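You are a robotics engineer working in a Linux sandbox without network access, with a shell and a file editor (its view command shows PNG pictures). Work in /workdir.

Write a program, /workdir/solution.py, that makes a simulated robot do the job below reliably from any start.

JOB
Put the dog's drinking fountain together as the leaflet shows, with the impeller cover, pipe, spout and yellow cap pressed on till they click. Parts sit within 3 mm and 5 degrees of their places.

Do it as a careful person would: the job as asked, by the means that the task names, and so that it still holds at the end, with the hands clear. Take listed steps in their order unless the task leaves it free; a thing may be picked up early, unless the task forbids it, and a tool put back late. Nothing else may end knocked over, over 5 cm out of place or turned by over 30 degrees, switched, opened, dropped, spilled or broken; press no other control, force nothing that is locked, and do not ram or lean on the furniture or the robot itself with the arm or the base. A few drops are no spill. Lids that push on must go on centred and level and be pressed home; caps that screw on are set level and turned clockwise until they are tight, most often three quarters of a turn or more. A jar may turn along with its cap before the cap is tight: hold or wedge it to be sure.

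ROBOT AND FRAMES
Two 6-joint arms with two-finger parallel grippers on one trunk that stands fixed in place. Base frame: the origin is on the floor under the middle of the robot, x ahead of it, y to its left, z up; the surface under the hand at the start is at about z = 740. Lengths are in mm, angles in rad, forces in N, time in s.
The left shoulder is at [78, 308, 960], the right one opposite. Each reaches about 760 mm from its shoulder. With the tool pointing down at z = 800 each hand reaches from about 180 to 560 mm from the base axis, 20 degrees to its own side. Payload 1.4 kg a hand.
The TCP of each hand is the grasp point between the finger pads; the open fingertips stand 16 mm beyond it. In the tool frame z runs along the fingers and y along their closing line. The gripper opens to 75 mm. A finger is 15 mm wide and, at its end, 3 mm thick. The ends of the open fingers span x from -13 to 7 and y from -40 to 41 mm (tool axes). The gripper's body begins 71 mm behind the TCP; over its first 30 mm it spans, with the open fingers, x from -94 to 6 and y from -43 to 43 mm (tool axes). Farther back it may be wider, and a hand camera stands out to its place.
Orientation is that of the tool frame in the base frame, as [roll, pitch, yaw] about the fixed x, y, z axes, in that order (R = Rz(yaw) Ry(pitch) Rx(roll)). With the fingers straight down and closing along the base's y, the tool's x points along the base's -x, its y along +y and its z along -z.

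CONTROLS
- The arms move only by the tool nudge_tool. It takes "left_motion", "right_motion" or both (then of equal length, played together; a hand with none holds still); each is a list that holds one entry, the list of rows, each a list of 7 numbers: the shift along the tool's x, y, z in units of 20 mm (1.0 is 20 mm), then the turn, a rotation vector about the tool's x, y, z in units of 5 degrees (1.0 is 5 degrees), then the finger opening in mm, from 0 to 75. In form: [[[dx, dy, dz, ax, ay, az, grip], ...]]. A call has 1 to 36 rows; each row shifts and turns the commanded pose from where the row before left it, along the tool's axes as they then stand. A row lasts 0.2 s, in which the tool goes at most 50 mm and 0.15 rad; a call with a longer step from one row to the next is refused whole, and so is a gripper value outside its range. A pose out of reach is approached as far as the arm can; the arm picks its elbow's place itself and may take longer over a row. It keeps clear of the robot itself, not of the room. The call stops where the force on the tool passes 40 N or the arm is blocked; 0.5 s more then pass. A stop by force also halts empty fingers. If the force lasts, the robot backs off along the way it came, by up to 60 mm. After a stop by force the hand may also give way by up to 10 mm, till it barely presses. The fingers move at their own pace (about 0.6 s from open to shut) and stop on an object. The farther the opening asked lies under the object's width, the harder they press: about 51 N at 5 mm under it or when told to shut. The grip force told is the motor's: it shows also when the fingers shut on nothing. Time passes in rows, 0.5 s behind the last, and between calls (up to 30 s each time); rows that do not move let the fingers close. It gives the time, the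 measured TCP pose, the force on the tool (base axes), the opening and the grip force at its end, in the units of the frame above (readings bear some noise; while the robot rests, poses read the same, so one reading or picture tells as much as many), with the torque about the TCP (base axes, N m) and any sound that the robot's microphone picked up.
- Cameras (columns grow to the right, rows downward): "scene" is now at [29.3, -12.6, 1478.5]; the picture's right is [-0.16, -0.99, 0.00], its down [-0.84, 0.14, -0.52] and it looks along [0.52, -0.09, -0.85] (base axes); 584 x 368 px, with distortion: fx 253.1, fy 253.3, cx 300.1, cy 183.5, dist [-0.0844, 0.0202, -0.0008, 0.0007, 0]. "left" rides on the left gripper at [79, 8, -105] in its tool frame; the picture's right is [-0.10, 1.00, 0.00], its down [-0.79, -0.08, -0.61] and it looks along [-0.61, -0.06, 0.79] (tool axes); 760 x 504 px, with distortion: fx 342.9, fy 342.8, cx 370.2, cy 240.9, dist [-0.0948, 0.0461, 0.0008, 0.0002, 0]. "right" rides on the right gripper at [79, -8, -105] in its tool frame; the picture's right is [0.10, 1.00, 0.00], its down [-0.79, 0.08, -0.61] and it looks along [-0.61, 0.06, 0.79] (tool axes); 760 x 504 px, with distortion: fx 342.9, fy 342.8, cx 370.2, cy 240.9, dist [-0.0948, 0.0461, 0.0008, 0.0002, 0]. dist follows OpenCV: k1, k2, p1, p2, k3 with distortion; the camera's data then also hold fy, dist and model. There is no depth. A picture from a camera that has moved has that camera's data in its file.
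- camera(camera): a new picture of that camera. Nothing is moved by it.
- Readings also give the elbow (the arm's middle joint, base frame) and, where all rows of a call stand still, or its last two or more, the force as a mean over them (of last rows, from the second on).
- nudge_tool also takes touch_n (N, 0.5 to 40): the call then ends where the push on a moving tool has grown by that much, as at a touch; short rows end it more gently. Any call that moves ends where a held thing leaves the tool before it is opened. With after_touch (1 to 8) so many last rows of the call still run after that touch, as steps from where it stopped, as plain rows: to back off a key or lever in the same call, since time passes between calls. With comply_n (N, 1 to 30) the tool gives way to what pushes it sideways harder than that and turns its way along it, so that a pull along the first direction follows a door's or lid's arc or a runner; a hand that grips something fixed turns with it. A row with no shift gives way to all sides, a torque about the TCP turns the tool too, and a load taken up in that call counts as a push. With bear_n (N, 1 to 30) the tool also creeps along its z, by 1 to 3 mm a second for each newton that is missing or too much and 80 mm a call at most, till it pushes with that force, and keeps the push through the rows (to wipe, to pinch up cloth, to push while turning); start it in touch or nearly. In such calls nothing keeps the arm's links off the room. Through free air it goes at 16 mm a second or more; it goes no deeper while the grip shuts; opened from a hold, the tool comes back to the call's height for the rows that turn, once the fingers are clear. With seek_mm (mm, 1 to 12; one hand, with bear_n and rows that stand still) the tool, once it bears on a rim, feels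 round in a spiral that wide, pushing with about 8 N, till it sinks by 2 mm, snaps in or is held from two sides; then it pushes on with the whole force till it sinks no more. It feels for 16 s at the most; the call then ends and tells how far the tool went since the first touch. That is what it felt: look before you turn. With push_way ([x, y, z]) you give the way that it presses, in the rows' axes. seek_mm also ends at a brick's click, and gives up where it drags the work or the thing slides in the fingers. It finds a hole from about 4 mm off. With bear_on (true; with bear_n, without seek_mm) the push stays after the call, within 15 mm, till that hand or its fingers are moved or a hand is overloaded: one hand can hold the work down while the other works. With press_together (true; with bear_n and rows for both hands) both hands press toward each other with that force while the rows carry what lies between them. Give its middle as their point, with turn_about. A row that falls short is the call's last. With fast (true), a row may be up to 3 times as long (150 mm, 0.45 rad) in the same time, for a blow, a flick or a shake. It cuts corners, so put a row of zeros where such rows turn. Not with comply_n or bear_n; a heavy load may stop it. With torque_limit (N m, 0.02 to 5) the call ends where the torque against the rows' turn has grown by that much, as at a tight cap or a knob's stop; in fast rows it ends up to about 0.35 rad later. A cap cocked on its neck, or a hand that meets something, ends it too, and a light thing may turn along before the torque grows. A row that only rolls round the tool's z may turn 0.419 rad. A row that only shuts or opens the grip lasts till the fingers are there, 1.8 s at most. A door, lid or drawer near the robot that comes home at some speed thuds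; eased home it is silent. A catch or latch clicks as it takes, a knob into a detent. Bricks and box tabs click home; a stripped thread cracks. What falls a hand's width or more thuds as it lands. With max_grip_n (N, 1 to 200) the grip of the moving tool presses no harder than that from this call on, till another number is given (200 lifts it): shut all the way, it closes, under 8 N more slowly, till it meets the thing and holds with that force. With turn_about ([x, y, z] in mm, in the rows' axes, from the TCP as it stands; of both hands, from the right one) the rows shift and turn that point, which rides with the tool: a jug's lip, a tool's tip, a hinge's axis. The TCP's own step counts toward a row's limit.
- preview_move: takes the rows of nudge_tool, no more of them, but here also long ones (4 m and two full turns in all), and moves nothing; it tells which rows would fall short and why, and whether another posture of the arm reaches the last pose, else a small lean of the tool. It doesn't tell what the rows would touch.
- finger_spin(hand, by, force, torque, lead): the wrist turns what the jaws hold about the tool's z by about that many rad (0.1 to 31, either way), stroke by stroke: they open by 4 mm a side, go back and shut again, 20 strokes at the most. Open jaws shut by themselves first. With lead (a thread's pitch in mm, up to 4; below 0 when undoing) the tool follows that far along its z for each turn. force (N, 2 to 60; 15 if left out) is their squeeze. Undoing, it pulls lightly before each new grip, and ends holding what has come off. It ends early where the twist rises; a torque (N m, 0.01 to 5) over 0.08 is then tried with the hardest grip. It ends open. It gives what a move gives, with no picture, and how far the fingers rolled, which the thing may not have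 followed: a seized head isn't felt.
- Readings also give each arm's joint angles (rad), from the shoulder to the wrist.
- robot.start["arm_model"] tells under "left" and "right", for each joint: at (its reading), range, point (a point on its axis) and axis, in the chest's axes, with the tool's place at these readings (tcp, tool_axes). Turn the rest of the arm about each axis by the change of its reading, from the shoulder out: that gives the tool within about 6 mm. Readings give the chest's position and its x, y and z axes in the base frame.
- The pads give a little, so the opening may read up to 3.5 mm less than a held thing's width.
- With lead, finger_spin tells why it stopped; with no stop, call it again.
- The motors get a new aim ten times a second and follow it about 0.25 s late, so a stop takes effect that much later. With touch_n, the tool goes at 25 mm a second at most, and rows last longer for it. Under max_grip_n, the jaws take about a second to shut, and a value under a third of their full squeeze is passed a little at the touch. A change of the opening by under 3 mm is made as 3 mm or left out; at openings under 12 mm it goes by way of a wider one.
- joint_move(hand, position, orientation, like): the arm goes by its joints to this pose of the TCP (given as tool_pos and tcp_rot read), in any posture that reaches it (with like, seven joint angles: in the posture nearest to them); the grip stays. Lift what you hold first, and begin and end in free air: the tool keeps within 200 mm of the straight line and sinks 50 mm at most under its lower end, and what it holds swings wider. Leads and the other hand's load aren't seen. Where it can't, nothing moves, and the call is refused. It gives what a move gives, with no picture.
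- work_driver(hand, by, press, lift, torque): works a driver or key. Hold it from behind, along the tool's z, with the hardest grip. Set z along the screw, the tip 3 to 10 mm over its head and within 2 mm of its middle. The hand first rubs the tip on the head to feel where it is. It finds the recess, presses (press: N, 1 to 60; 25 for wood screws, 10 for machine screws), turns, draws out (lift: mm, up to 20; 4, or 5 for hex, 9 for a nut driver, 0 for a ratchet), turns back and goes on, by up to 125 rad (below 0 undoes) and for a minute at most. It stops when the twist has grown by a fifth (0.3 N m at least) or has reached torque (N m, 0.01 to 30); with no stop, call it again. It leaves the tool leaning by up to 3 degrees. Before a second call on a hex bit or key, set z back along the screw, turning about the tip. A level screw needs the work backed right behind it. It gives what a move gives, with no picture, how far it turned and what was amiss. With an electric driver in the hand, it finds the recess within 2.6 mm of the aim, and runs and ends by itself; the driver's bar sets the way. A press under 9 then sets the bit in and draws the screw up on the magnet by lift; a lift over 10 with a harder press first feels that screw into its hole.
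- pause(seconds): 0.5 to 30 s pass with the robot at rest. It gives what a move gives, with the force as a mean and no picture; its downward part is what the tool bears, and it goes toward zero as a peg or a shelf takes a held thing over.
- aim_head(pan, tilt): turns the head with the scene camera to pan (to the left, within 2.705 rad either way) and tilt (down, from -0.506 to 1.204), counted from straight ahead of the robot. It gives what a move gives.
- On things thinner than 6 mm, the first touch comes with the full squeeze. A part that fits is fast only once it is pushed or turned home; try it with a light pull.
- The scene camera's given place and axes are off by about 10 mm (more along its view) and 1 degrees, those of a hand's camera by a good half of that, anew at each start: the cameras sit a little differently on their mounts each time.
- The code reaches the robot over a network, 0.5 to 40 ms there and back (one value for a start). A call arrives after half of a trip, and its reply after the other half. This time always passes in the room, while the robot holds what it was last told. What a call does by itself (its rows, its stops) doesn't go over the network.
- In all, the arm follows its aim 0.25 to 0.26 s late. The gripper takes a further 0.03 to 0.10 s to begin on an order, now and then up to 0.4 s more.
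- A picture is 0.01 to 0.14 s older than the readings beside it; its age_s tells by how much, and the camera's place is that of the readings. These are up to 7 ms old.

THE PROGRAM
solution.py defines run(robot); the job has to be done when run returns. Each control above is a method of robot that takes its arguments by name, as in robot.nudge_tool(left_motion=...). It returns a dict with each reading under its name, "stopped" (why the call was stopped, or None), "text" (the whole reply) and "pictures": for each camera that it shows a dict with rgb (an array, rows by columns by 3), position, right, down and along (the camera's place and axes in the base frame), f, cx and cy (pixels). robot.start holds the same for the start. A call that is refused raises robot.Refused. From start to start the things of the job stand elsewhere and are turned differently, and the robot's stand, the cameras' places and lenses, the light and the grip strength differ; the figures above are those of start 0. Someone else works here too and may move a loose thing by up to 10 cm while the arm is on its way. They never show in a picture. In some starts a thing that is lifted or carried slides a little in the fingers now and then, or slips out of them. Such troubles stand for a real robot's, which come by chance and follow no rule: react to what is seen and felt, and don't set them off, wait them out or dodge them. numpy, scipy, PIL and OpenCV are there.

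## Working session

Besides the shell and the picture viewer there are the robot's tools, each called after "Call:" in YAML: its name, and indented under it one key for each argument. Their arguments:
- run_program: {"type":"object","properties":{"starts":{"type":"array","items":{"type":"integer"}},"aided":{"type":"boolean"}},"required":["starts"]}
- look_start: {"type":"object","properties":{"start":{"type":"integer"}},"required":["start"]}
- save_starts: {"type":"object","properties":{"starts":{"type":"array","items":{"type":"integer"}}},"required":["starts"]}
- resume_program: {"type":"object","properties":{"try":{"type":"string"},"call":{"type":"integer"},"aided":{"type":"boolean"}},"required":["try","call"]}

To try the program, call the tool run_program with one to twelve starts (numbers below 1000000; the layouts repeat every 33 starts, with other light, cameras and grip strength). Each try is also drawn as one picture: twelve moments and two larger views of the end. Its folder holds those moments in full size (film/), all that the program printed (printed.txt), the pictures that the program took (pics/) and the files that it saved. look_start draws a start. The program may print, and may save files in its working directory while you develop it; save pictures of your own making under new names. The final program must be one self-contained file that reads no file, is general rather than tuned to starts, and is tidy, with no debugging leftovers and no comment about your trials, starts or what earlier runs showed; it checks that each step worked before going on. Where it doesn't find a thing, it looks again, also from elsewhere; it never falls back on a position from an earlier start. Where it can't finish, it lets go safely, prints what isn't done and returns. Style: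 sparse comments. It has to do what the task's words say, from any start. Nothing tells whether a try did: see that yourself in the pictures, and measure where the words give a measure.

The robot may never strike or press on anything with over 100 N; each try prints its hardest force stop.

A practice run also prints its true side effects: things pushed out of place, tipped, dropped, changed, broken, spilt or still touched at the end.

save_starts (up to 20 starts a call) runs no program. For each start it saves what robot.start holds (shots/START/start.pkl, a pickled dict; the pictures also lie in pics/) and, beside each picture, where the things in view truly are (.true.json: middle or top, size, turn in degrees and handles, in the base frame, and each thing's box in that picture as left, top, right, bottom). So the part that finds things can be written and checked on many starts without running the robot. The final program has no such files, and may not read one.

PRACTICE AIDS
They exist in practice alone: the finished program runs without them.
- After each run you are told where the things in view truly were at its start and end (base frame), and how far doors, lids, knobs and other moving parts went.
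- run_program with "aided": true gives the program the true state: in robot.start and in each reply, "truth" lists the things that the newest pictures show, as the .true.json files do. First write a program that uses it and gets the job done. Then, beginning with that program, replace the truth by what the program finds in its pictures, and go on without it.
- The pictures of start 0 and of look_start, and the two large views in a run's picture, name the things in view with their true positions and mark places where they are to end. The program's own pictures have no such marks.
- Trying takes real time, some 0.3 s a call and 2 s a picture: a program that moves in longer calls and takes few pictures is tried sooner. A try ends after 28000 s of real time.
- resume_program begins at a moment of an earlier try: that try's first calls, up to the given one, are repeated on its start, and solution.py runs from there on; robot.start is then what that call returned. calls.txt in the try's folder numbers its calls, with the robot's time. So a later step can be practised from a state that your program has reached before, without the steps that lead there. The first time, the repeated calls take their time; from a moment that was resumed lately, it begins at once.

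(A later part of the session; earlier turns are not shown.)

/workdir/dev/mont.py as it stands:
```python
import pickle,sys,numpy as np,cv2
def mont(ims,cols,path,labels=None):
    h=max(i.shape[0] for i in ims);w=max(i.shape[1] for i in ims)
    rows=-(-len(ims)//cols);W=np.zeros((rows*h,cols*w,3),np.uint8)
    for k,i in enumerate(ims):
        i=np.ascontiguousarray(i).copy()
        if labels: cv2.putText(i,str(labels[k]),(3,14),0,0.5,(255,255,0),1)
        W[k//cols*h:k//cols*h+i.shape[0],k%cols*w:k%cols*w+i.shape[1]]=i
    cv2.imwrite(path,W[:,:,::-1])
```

View /tmp/hidden2.png

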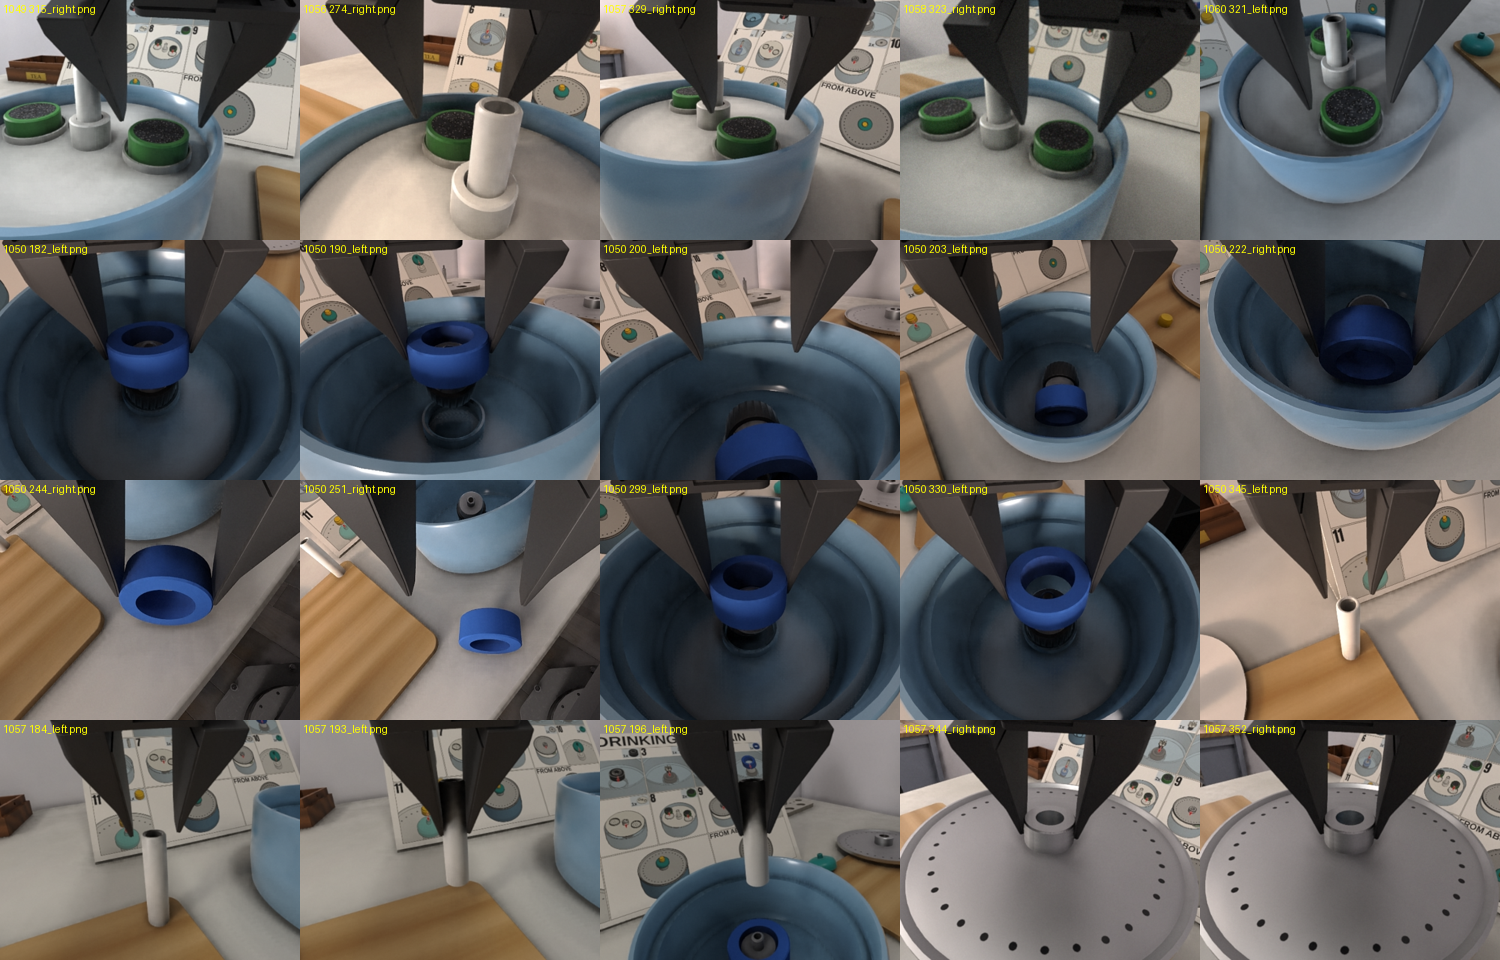

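```bash
cd /workdir && cmp solution.py dev/final_p27.py && echo same && ls runs/061_start1050 && ls runs/061_start1050/pics | wc -l && cat /tmp/mont.py && wc -l src/*.py && head -c 1500 runs/061_start1050/calls.txt
```

```text
same
calls.txt
film
film.png
pics
printed.txt
solution.py
432
import sys,glob,os
from PIL import Image,ImageDraw
d=sys.argv[1];a,b=int(sys.argv[2]),int(sys.argv[3]);out=sys.argv[4]
fs=[f for f in sorted(glob.glob(d+'/pics/*.png')) if a<=int(os.path.basename(f).split('_')[0])<=b]
W,H=380,252;n=4;m=(len(fs)+n-1)//n
im=Image.new('RGB',(W*n,H*m))
for i,f in enumerate(fs):
    p=Image.open(f).convert('RGB').resize((W,H));ImageDraw.Draw(p).text((3,3),os.path.basename(f),fill=(255,255,0));im.paste(p,(i%n*W,i//n*H))
im.save(out)
  154 src/a_geo.py
  276 src/b_shapes.py
  181 src/c_vision.py
  137 src/d_arm.py
  167 src/e_world.py
  359 src/f_scene.py
  258 src/g_plan.py
  508 src/h_job.py
 2040 total
1 1.3 s nudge_tool
2 2.0 s joint_move
3 3.5 s nudge_tool
4 4.5 s pause
5 4.5 s camera
6 6.5 s nudge_tool
7 7.5 s pause
8 7.5 s camera
9 9.8 s nudge_tool
10 9.8 s camera
11 12.2 s nudge_tool
12 13.2 s pause
13 13.2 s camera
14 14.1 s nudge_tool
15 15.4 s nudge_tool
16 16.1 s joint_move
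17 17.6 s nudge_tool
18 17.6 s camera
19 19.6 s nudge_tool
20 20.6 s pause
21 20.6 s camera
22 22.4 s nudge_tool
23 22.4 s camera
24 24.7 s nudge_tool
25 25.7 s pause
26 25.7 s camera
27 59.0 s nudge_tool
28 60.0 s pause
29 60.0 s camera
30 62.2 s nudge_tool
31 62.2 s camera
32 63.6 s nudge_tool
33 63.6 s camera
34 64.9 s nudge_tool
35 66.2 s nudge_tool
36 66.2 s camera
37 69.5 s nudge_tool
38 70.5 s pause
39 70.5 s camera
40 72.2 s nudge_tool
41 72.2 s camera
42 73.1 s nudge_tool
43 73.1 s camera
44 74.0 s nudge_tool
45 74.0 s camera
46 75.2 s nudge_tool
47 76.3 s nudge_tool
48 77.4 s nudge_tool
49 78.5 s nudge_tool
50 79.8 s nudge_tool
51 79.8 s camera
52 81.1 s nudge_tool
53 82.2 s nudge_tool
54 82.2 s camera
55 84.9 s nudge_tool
56 85.9 s pause
57 85.9 s camera
58 87.7 s nudge_tool
59 87.7 s camera
60 88.8 s nudge_tool
61 88.8 s camera
62 90.2 s nudge_tool
63 91.3 s nudge_tool
64 91.3 s camera
65 93.8 s nudge_tool
66 94.8 s pause
67 94.8 s camera
68 96.3 s nudge_tool
69 96.3 s camera
70 97.2 s nudge_tool
71 97.3 s camera
72 98.2 s nudge_tool
73 98.2 s camera
74 99.1 s nudge_tool
75 99.1 s camera
76 100.0 s nudge_tool
77 100.0 s camera
78 101.7 s nudge_tool
79 102.8 s nudge_tool
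80 103.7 s nu
```

```bash
cd /workdir && ls src && cat src/h_job.py
```

```text
a_geo.py
b_shapes.py
c_vision.py
d_arm.py
e_world.py
f_scene.py
g_plan.py
h_job.py


# ---------------------------------------------------------------- the job

class Hands:
    """Moving and looking with one hand at a time."""
    VIEWPOINTS = {'right': [(260, -160, 5), (400, -110, 5), (460, -400, 5), (270, -430, 5)],
                  'left': [(270, 130, 5), (400, 50, 12), (460, 230, 5), (270, 330, 5)]}
    TOURS = [(0, 0, 0, 0), (45, -45, -20, 0), (-20, 55, 0, .35), (60, 30, -10, -.35)]

    def __init__(self, robot):
        self.link = Link(robot)
        self.arms = {hand: Arm(self.link, hand) for hand in HANDS}
        self.scene = Scene(self.arms, robot.start['pictures'])
        self.planner = Planner(self.scene)
        self.hand, self.load, self.tours = None, None, 0

    @property
    def arm(self):
        return self.arms[self.hand]

    @property
    def tool(self):
        return self.scene.tools[self.hand]

    def follow(self, path, step=40., free=True):
        try:
            self.arm.move(path, step, free)
        finally:
            self.tool.moved(self.arm.q)

    def slide(self, T, step=20., free=True):
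        """Takes the hand straight to T."""
        d = between(self.tool.T, T)
        n = int(norm(d[:3]) / 20) + 1
        q, room = self.tool.joints(np.array([nudged(self.tool.T, d * (i + 1) / n) for i in range(n)]))
        if room[-1] < -.04:
            raise Trouble('it is out of reach')
        self.follow(list(q[room >= -.04]), step, free)

    def rise(self, by, step=14.):
        self.follow([self.planner.raised(self.hand, self.tool.T, self.tool.T[2, 3] + by * f) for f in (.5, 1)], step)

    def travel(self, T):
        """Takes the hand over everything to above T."""
        path = self.planner.route(self.hand, T, self.load)
        if not self.arm.synced:
            self.follow(path[:1])
            self.arm.sync()
        self.follow(path)

    def visit(self, X):
        self.travel(self.planner.vantage(self.hand, X))

    def withdraw(self):
        self.travel(self.planner.viewpoint(self.hand, np.array([250, np.sign(self.arm.chain.base[1]) * 420]), 245, 5))

    def use(self, hand):
        if self.hand not in (None, hand):
            self.withdraw()
        self.hand = hand

    def shoot(self):
        return Shot(self.hand, self.link.picture(self.hand), self.arm.q, self.arm.width)

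    def look(self):
        view = self.scene.view(self.shoot())
        self.scene.observe(view)
        if self.scene.basin.missed:
            self.scene.follow_basin(view)
        return view

    def tour(self):
        """Pictures of the whole table, from other places each time."""
        shots, (dx, dy, dlean, heading) = [], self.TOURS[self.tours % len(self.TOURS)]
        self.tours += 1
        for hand, points in self.VIEWPOINTS.items():
            self.use(hand)
            self.arm.grip = 0.
            for x, y, lean in points:
                self.travel(self.planner.viewpoint(hand, np.array([x + dx, y + dy]), 245, lean + dlean, heading))
                shots.append(self.shoot())
        return shots

    def catch_up(self):
        for hand, arm in self.arms.items():
            self.scene.tools[hand].moved(arm.q)

    def survey(self):
        scene, pictures = self.scene, self.link.robot.start['pictures']
        shots = [Shot(hand, pictures[hand], arm.q, arm.width) for hand, arm in self.arms.items()]
        for _ in self.TOURS:
            shots += self.tour()
            scene.balance(shots)
            if scene.find_basin(shots):
                break
        else:
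            raise Trouble('the basin is not to be seen')
        scene.find_boards(shots)
        scene.find_leaflet(shots)
        doubtful = scene.survey(shots, scene.parts, 130)
        self.catch_up()
        if doubtful:
            scene.survey(shots + self.tour(), doubtful, 130)
            self.catch_up()

    def search(self, part):
        """Looks for a lost part all over the table, and then on its seat, where it may hang askew."""
        self.scene.survey(self.tour(), [part], 400)
        self.catch_up()
        if part.local is None and part.carried:
            T = self.planner.seat(part)
            self.use(HANDS[self.tours % 2])
            self.visit(T[:3, 3])
            view = self.look()
            part.put(T, doubt(T, 2, 4, .04), self.planner.host(part))
            part.missed = 1
            self.scene.recapture(part, view, 18)
            if part.missed:
                part.parent = part.local = None
        if part.local is None:
            raise Trouble('it is not to be seen')


class Job(Hands):
    """Picks the parts up and puts them on, checking each."""

    def inspect(self, part):
        """Looks at a loose part from near by, and makes sure how it and its neighbours rest."""
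        view = self.look()
        if not self.scene.settle(part, view):
            part.local = None
            raise Trouble('it is not where it was')
        if part.shape is PLATE:
            self.scene.respin(view)
        for other in self.scene.parts:
            if other.missed and other.local is not None and not other.parent and norm(other.centre - part.centre) < 200:
                self.scene.settle(other, view, other.shape.sure + .05)

    def approach(self, part):
        """Brings an open hand over a loose part; returns the move once a near look has borne it out."""
        move = self.planner.plan(part)
        for _ in range(5):
            before = part.T
            self.use(move.hand or self.planner.nearest(part))
            self.arm.grip = self.planner.opening(part.shape, 6)
            known = move.hand and not part.missed and tilt(part.T) < 40 * DEG
            above = part.T @ move.grasp if known else self.planner.vantage(self.hand, part.centre)
            self.travel(above)
            self.inspect(part)
            move = self.planner.plan(part)
            if norm(between(before, part.T)[:3]) < 12 and move.hand in (self.hand, None):
                break
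        if move.hand != self.hand:
            raise Trouble('there is no way to take it')
        if norm(between(above, part.T @ move.grasp)[3:]) > .3 or tilt(part.T) > 40 * DEG:
            self.travel(part.T @ move.grasp)
        return move

    def pick(self, part):
        """Takes a loose part up; returns the spot that it is to go to, or None for its seat."""
        move = self.approach(part)
        way = part.T[:3, 2] if tilt(part.T) < 40 * DEG else UP
        height = min(part.shape.height - part.shape.grip[1] + 8, 35) if way is not UP else part.shape.radius + 12
        above = shift(*way * height) @ part.T @ move.grasp
        part.tried[move.hand, round(move.grasp[2, 2], 2)] += 1
        self.slide(self.tool.truly(self.planner.raised(self.hand, above, above[2, 3])), 30)
        for _ in range(3):
            self.look()
            if part.missed and not self.scene.in_basin(part):  # in there, the hand's own shadow can hide it
                raise Trouble('it has moved')
            if norm(between(self.tool.T, part.T @ move.grasp)[:3]) < 1.5:
                break
            self.slide(part.T @ move.grasp, 12)
        if norm(between(self.tool.T, part.T @ move.grasp)[:3]) > 6:
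            raise Trouble('the hand does not get to it')
        pinches_host = part.shape.soft and self.scene.in_basin(part)
        self.grip(part, 4. if pinches_host else None)
        span = part.shape.height if abs(move.grasp[2, 1]) > .7 else 2 * part.shape.grip[0]
        if not .55 < self.arm.width / span < 1.25:
            self.arm.fingers(self.planner.opening(part.shape, 6))
            if part.seen < part.shape.sure + .05 and not self.scene.in_basin(part):
                part.local = None
            raise Trouble('the fingers missed it')
        self.take(part)
        if STEPS[part.shape].tight and self.scene.in_basin(part) and self.offset(part)[0] < 6:
            self.wiggle(shift(0, 0, 3) @ self.tool.T, 6)  # wedged in its seat, it would drag its host along
        self.rise(22, 12)
        if pinches_host:
            self.grip(part)
        self.check_load()
        return move.spot

    def grip(self, part, squeeze=None):
        """Shuts the fingers on a part, or only squeezes a soft one by so much, which leaves it round."""
        self.arm.fingers(2 * part.shape.grip[0] - squeeze if squeeze else 0, STEPS[part.shape].force)
        self.tool.moved(self.arm.q)

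    def take(self, part):
        """Notes the part as held: the pads have centred it and set its axis square to the closing line, or along it."""
        shape, T = part.shape, inv(self.tool.T) @ part.T
        band, keep = (shape.middle, [0, 1, 0]) if abs(T[1, 2]) > .7 else (UP * np.mean(shape.grip[1:]), [1, 0, 1])
        at = app(T, band)
        at[1] = 0
        T = aligned(T, unit(T[:3, 2] * keep))
        T = self.tool.T @ shift(*at - app(T, band)) @ T
        A = lever(T[:3, 3] - app(T, band)) @ block_diag(*[self.tool.T[:3, :3]] * 2)
        prior = A @ np.diag([1, .5, 2, .02, .04, .01] if shape.soft else [.8, .3, .8, .01, .025, .01]) ** 2 @ A.T
        part.put(T, prior + doubt(T, 0, 0, 0, .04 * (shape is PLATE)), self.tool)
        self.load, part.carried = part, True

    def holds(self):
        return self.arm.width > self.load.shape.grip[0] * .5

    def check_load(self):
        """Makes sure that the load is still held, and how."""
        part = self.load
        if not self.holds():
            raise Trouble('it slipped from the fingers')
        view = self.look()
        if part.missed:
            part.loosen(4 * self.scene.looseness(part))
            self.scene.observe(view, [part])
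        if part.missed:
            self.scene.recapture(part, view)
        if part.missed and part.shape.soft:
            raise Trouble('it is not seen in the fingers')
        return view

    def release(self, parent):
        part, self.load = self.load, None
        part.put(part.T, doubt(part.T, 1.2, 1.5, .02, .02 * (part.shape is PLATE) + .001), parent)
        self.arm.fingers(self.planner.opening(part.shape, 4))
        self.tool.moved(self.arm.q)
        self.rise(part.shape.height - part.shape.grip[1] + 6)

    def goal(self, spot):
        """The hand's pose, by height, that brings the load over a spot or over its seat."""
        part = self.load
        grasp = self.planner.setting(self.hand, part, spot, inv(part.local))[1]
        if grasp is None:
            return None
        spin = grasp @ part.local

        def pose(height):
            return shift(0, 0, height) @ (self.planner.seat(part) if spot is None else spot) @ spin @ inv(part.local)
        return pose

    def park(self, spot=None):
        """Sets the load down on the table: on this spot if it can, else on another."""
        part = self.load
        goal = spot is not None and self.goal(spot) or self.goal(self.planner.refuge(self.hand, part))
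        if not goal:
            raise Trouble('there is no way to set it down')
        self.travel(goal(25))
        self.slide(goal(14), 25)
        self.check_load()
        self.slide(goal(-2), 6, False)
        self.arm.relax()
        self.release(None)
        self.rise(50, 30)
        self.inspect(part)

    def offset(self, part):
        """How far a part is to the side of its seat, and above it."""
        d = between(self.planner.seat(part), part.T)
        return norm(d[:2]), d[2]

    def engaged(self, part):
        (side, gap), step = self.offset(part), STEPS[part.shape]
        return side < 4.2 and -5 < gap < max(step.stroke - 2, step.short + 5) and tilt(part.T) < 15 * DEG

    def looks_home(self, part, tamps):
        side, gap = self.offset(part)
        highest = 2.5 + 1.2 * min(tamps, 2) - .7 * tilt(part.T) * part.shape.radius
        return not part.missed and side < 4 and -4.5 < gap < highest and tilt(part.T) < 4.5 * DEG

    def clicked(self, part):
        return STEPS[part.shape].clicks and self.link.snaps > 0

    def press(self, part, T, depth, most):
        """Lowers the hand to T and pushes harder and harder, till a click or this depth; stops early on a rim.

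        Tells whether the part bore the whole force."""
        step, target, force, borne = STEPS[part.shape], T, 0, False
        with suppress(Trouble):
            self.slide(shift(0, 0, -1.5) @ T, 6, False)
            while True:
                *aside, left = self.tool.T[:3, 3] - T[:3, 3]
                deflected = left > .65 * step.stroke and norm(aside) > (2.5 if force else 4.5)
                on_rim = deflected or left > step.stroke - 2 and force > 7
                if force >= most or self.clicked(part) or left < -depth or on_rim:
                    break
                if not self.load:
                    target = shift(*-.5 * np.array(aside), 0) @ target
                force = max(force + 5, 7)
                self.arm.push(self.tool.joints(target)[0], -force * UP)
                self.tool.moved(self.arm.q)
            borne = force >= most and left >= -depth
            self.arm.relax()
        self.tool.moved(self.arm.q)
        host = self.planner.host(part)
        host.loosen(.1 * self.scene.looseness(host))
        return borne

    def hover(self, goal, height, extras, along):
        """Comes to this height over the seat, and so far along the line of sight, looking and correcting on the way."""
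        aside = along * unit((self.load.T - self.scene.cameras[self.hand].T)[:2, 3])
        for k, extra in enumerate((*extras, 0, 0, 0)):
            self.slide(shift(*aside, 0) @ goal(height + extra), 10 if k else 25)
            self.check_load()
            if not extra and norm(between(self.planner.seat(self.load), self.load.T)[:2] - aside) < .9:
                break

    def wiggle(self, T, force):
        """Twists a load that binds to and fro about its axis, under a light force (upward above 0), till it gives."""
        height, grasp = self.tool.T[2, 3], inv(self.load.local)
        with suppress(Trouble):
            for twist in (12, -12, 12, -12, 0):
                q, room = self.tool.joints(T @ inv(grasp) @ turn(2, twist * DEG) @ grasp)
                if room > 0 and abs(self.tool.T[2, 3] - height) < 8:
                    self.arm.push(q, force * UP)
                    self.tool.moved(self.arm.q)
            self.arm.relax()
        self.tool.moved(self.arm.q)

    def thread(self, part, goal):
        """Lowers a part down the pipe in stages, till it is home or binds; tells if it is on the pipe."""
        top, holdups, stuck = STEPS[part.shape].stroke - 4, 0, False
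        while holdups < 2 and self.offset(part)[1] > 4:
            gap = self.offset(part)[1]
            if gap < top:
                self.arm.fingers(0, 5)  # lightly held, it can swing in line with the pipe
            if stuck and gap >= top:
                self.wiggle(goal(gap - 3), -6)
            else:
                self.press(part, goal(max(gap - 14, 0)), -5, STEPS[part.shape].push)
            part.loosen(.2 * self.scene.looseness(part))
            self.check_load()
            stuck = self.offset(part)[1] > gap - 5
            if stuck:
                holdups += 1
                with suppress(Trouble):
                    self.slide(goal(self.offset(part)[1]), 6, False)
        return self.offset(part)[1] < top

    def push_on(self, part, goal):
        """Presses a part into or onto its seat; tells if it is on."""
        step = STEPS[part.shape]
        if part.shape.soft:
            self.grip(part, 1.6)
        self.press(part, goal(step.short), 2.5 if step.tight else -3.5, step.push)
        if step.short:
            return True
        part.loosen(.2 * self.scene.looseness(part))
        self.check_load()
        return self.engaged(part) or self.clicked(part)

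    def install(self):
        """Brings the load onto its seat and lets go of it there."""
        part, step = self.load, STEPS[self.load.shape]
        goal = self.goal(None)
        if not goal:
            return self.park()
        self.travel(goal(step.stroke + 14))
        view = self.check_load()
        if part.shape in (PLATE, FILTER) and self.scene.respin(view):
            return
        # One camera is least sure of distance, so further tries feel for the seat nearer and farther.
        for attempt, along in enumerate((0, -1.8, 1.8, 0, -3.3, 3.3)):
            goal = self.goal(None)
            if not goal or part.missed:
                break
            # Drawn far back up, a part that has caught on the pipe would lift the pump out of its seat.
            self.hover(goal, step.stroke + 3, () if attempt and step.threads else (11, 5), along)
            if self.thread(part, goal) if step.threads else self.push_on(part, goal):
                self.release(self.planner.host(part))
                return self.check_seat(part)
        self.park()

    def check_seat(self, part):
        """Sees how a part sits that was let go or pressed; one that was let go short should have dropped home."""
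        step, gap = STEPS[part.shape], self.offset(part)[1]
        short = gap if step.threads and gap > 4 else step.short
        if short:
            T = frame(aligned(part.T)[:3, :3], self.planner.seat(part)[:3, 3] + short / 4 * UP)
            part.put(T, doubt(T, 1.5, short / 4, .03, .001 + .03 * (part.shape is PLATE)), part.parent)
        for from_above in (False, True):
            if from_above:
                self.visit(part.centre)
            view = self.look()
            gap = self.offset(part)[1]
            if short or part.missed:
                self.scene.recapture(part, view, -gap, *[short - gap] * step.threads)
            if not part.missed:
                break

    def tamp(self, part):
        """Presses a part that is on its seat home with the fingertips; tells whether it bore the whole force."""
        move, step = self.planner.tamping(part), STEPS[part.shape]
        if move.grasp is None:
            raise Trouble('there is no way to press on it')
        self.use(move.hand)
        self.arm.grip = 2. * step.top[0]
        self.travel(aligned(part.T) @ move.grasp)
        for above in (25, 12, 5):
            self.slide(shift(0, 0, above) @ aligned(part.T) @ move.grasp, 20)
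            self.look()
        borne = self.press(part, shift(0, 0, -self.offset(part)[1]) @ aligned(part.T) @ move.grasp,
                           *((9, 32) if step.clicks else (3, max(step.push, 12))))
        self.rise(20)
        part.loosen(.5 * self.scene.looseness(part))
        self.check_seat(part)
        return borne

    def recover(self, part, reason):
        """Gets the hand clear after trouble, and looks for a part that has left it."""
        if self.load and (part.missed or 'left the tool' in reason):
            self.grip(part)
        self.link.call('pause', seconds=2.)
        self.tool.moved(self.arm.q)
        dropped = self.load and not self.holds()
        if dropped:
            self.load, xy = None, part.centre[:2]
            if self.offset(part)[0] < 10:
                T = frame(aligned(part.T)[:3, :3], self.planner.seat(part)[:3, 3] + 3 * UP)
                part.put(T, doubt(T, 2, 4, .04), self.planner.host(part))
            else:
                part.put(part.shape.resting(xy, self.scene.floor(xy)), doubt(part.T, 5, 3, .05))
            part.missed = 1
        elif self.load and STEPS[part.shape].threads and self.engaged(part):
            self.release(self.planner.host(part))
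        self.rise(30)
        if not self.load:
            self.arm.grip = self.planner.opening(part.shape, 6)
        if part.local is not None and not part.parent:
            self.visit(part.centre)
            self.inspect(part)
        elif part.seated:
            self.rise(10)
            self.scene.recapture(part, self.look())

    def assemble(self, part):
        """Goes on till the part is seen in its place, and has clicked if it should."""
        reason, tamps, firm = 'it does not go home', 0, 0
        for _ in range(18):
            try:
                if part.local is None:
                    self.search(part)
                if self.load or not part.seated:
                    spot, tamps, firm = None if self.load else self.pick(part), 0, 0
                    if spot is None and part.local[2, 2] < 0:
                        self.install()
                    else:
                        self.park(spot)
                elif self.engaged(part) and not part.missed and tamps < (3 if tilt(part.T) < 4.5 * DEG else 1):
                    tamps += 1
                    firm += self.tamp(part)
                else:
                    part.put(part.T, self.scene.looseness(part))
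            except (Trouble, np.linalg.LinAlgError) as trouble:
                reason = str(trouble)
                with suppress(Trouble):
                    self.recover(part, reason)
            silent = firm >= 2 or not STEPS[part.shape].clicks
            if part.seated and (self.clicked(part) or silent and self.looks_home(part, tamps)):
                return self.accept(part)
        raise Trouble(f'{part.shape.name}: {reason}')

    def accept(self, part):
        """Notes a part as home. A click that it still owes is not credited to the next part."""
        clicks = STEPS[part.shape].clicks
        if clicks and not self.clicked(part):
            print(f'The {part.shape.name} looks home and was pressed hard, but its click was not made out.')
        self.link.snaps = min(self.link.snaps - clicks, 0)
        T = aligned(frame(part.T[:3, :3], self.planner.seat(part)[:3, 3]))
        part.tie(T, doubt(T, .6, .4, .005, 1))

    def finish(self):
        """Lets go of whatever is still held and draws the hand back."""
        if self.load:
            with suppress(Trouble):
                self.park()
        if self.load:
            drop = self.load.T[2, 3] - self.scene.floor(self.load.centre[:2])
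            with suppress(Trouble):
                self.slide(shift(0, 0, -drop) @ self.tool.T, 6, False)
            self.release(None)
        self.withdraw()

    def run(self):
        left = list(self.scene.parts)
        try:
            self.survey()
            while left:
                self.assemble(left[0])
                left.pop(0)
        except (Trouble, np.linalg.LinAlgError) as trouble:
            print(f'Stopped ({trouble}). Not put on:', ', '.join(part.shape.name for part in left))
        with suppress(Trouble):
            self.finish()
        for part in self.scene.parts:
            if part.home and part.missed > 2:
                print(f'The {part.shape.name} was put on, but is no longer seen in its place.')


def run(robot):
    Job(robot).run()
```

```bash
cd /workdir && ls runs/061_start1050/pics | sed -n 1,432p | grep png | tr '\n' ' ' | head -c 5000; python /tmp/mont.py runs/061_start1050 130 215 /tmp/m1.png; python /tmp/mont.py runs/061_start1050 216 300 /tmp/m2.png; python /tmp/mont.py runs/061_start1050 301 380 /tmp/m3.png
```

```text
000_left.png 000_right.png 000_scene.png 005_right.png 009_right.png 011_right.png 015_right.png 021_left.png 024_left.png 026_left.png 030_left.png 034_left.png 036_left.png 038_left.png 042_left.png 046_left.png 048_left.png 050_left.png 052_left.png 059_left.png 063_left.png 066_left.png 069_left.png 071_left.png 074_left.png 078_left.png 080_left.png 082_left.png 084_left.png 087_left.png 089_left.png 095_left.png 098_left.png 100_left.png 103_left.png 105_left.png 107_left.png 110_left.png 114_left.png 116_left.png 118_left.png 120_left.png 122_left.png 128_left.png 131_left.png 136_right.png 138_right.png 140_right.png 144_right.png 147_right.png 149_right.png 151_right.png 154_right.png 156_right.png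 158_right.png 164_right.png 170_left.png 172_left.png 175_left.png 177_left.png 182_left.png 186_left.png 188_left.png 190_left.png 192_left.png 200_left.png 203_left.png 205_left.png 211_right.png 215_right.png 217_right.png 222_right.png 244_right.png 251_right.png 255_left.png 259_left.png 261_left.png 263_left.png 267_left.png 271_left.png 277_left.png 280_left.png 282_left.png 284_left.png 286_left.png 290_left.png 293_left.png 295_left.png 297_left.png 299_left.png 303_left.png 305_left.png 312_left.png 314_left.png 316_left.png 318_left.png 320_left.png 325_left.png 328_left.png 330_left.png 332_left.png 334_left.png 340_left.png 343_left.png 345_left.png 347_left.png 349_left.png 353_left.png 357_left.png 359_left.png 361_left.png 363_left.png 369_left.png 373_left.png 378_left.png 380_left.png 382_left.png 384_left.png 387_left.png 390_left.png 392_left.png 395_left.png 397_left.png 400_left.png 405_left.png 411_left.png 415_left.png 419_left.png 421_left.png 423_left.png 425_left.png 429_left.png 432_left.png 434_left.png 436_left.png 438_left.png 440_left.png 442_left.png 449_left.png 452_left.png 455_left.png 457_left.png 459_left.png 462_left.png 465_left.png 467_left.png 469_left.png 471_left.png 478_left.png 481_left.png 485_right.png 487_right.png 489_right.png 492_right.png 495_right.png 497_right.png 499_right.png 501_right.png 505_right.png 510_right.png 516_right.png 520_right.png 523_right.png 526_right.png 528_right.png 530_right.png 539_right.png 542_right.png 544_right.png 546_right.png 549_right.png 552_right.png 554_right.png 556_right.png 558_right.png 560_right.png 562_right.png 566_right.png 568_right.png 570_right.png 572_right.png 578_right.png 581_right.png 590_right.png 593_right.png 595_right.png 597_right.png 603_right.png 605_right.png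 607_right.png 609_right.png 612_right.png 615_right.png 618_right.png 620_right.png 622_right.png 624_right.png 630_right.png 633_right.png 635_right.png 637_right.png 639_right.png 641_right.png 645_right.png 648_right.png 650_right.png 652_right.png 654_right.png 656_right.png 658_right.png 665_right.png 668_right.png 671_right.png 673_right.png 675_right.png 683_right.png 
```

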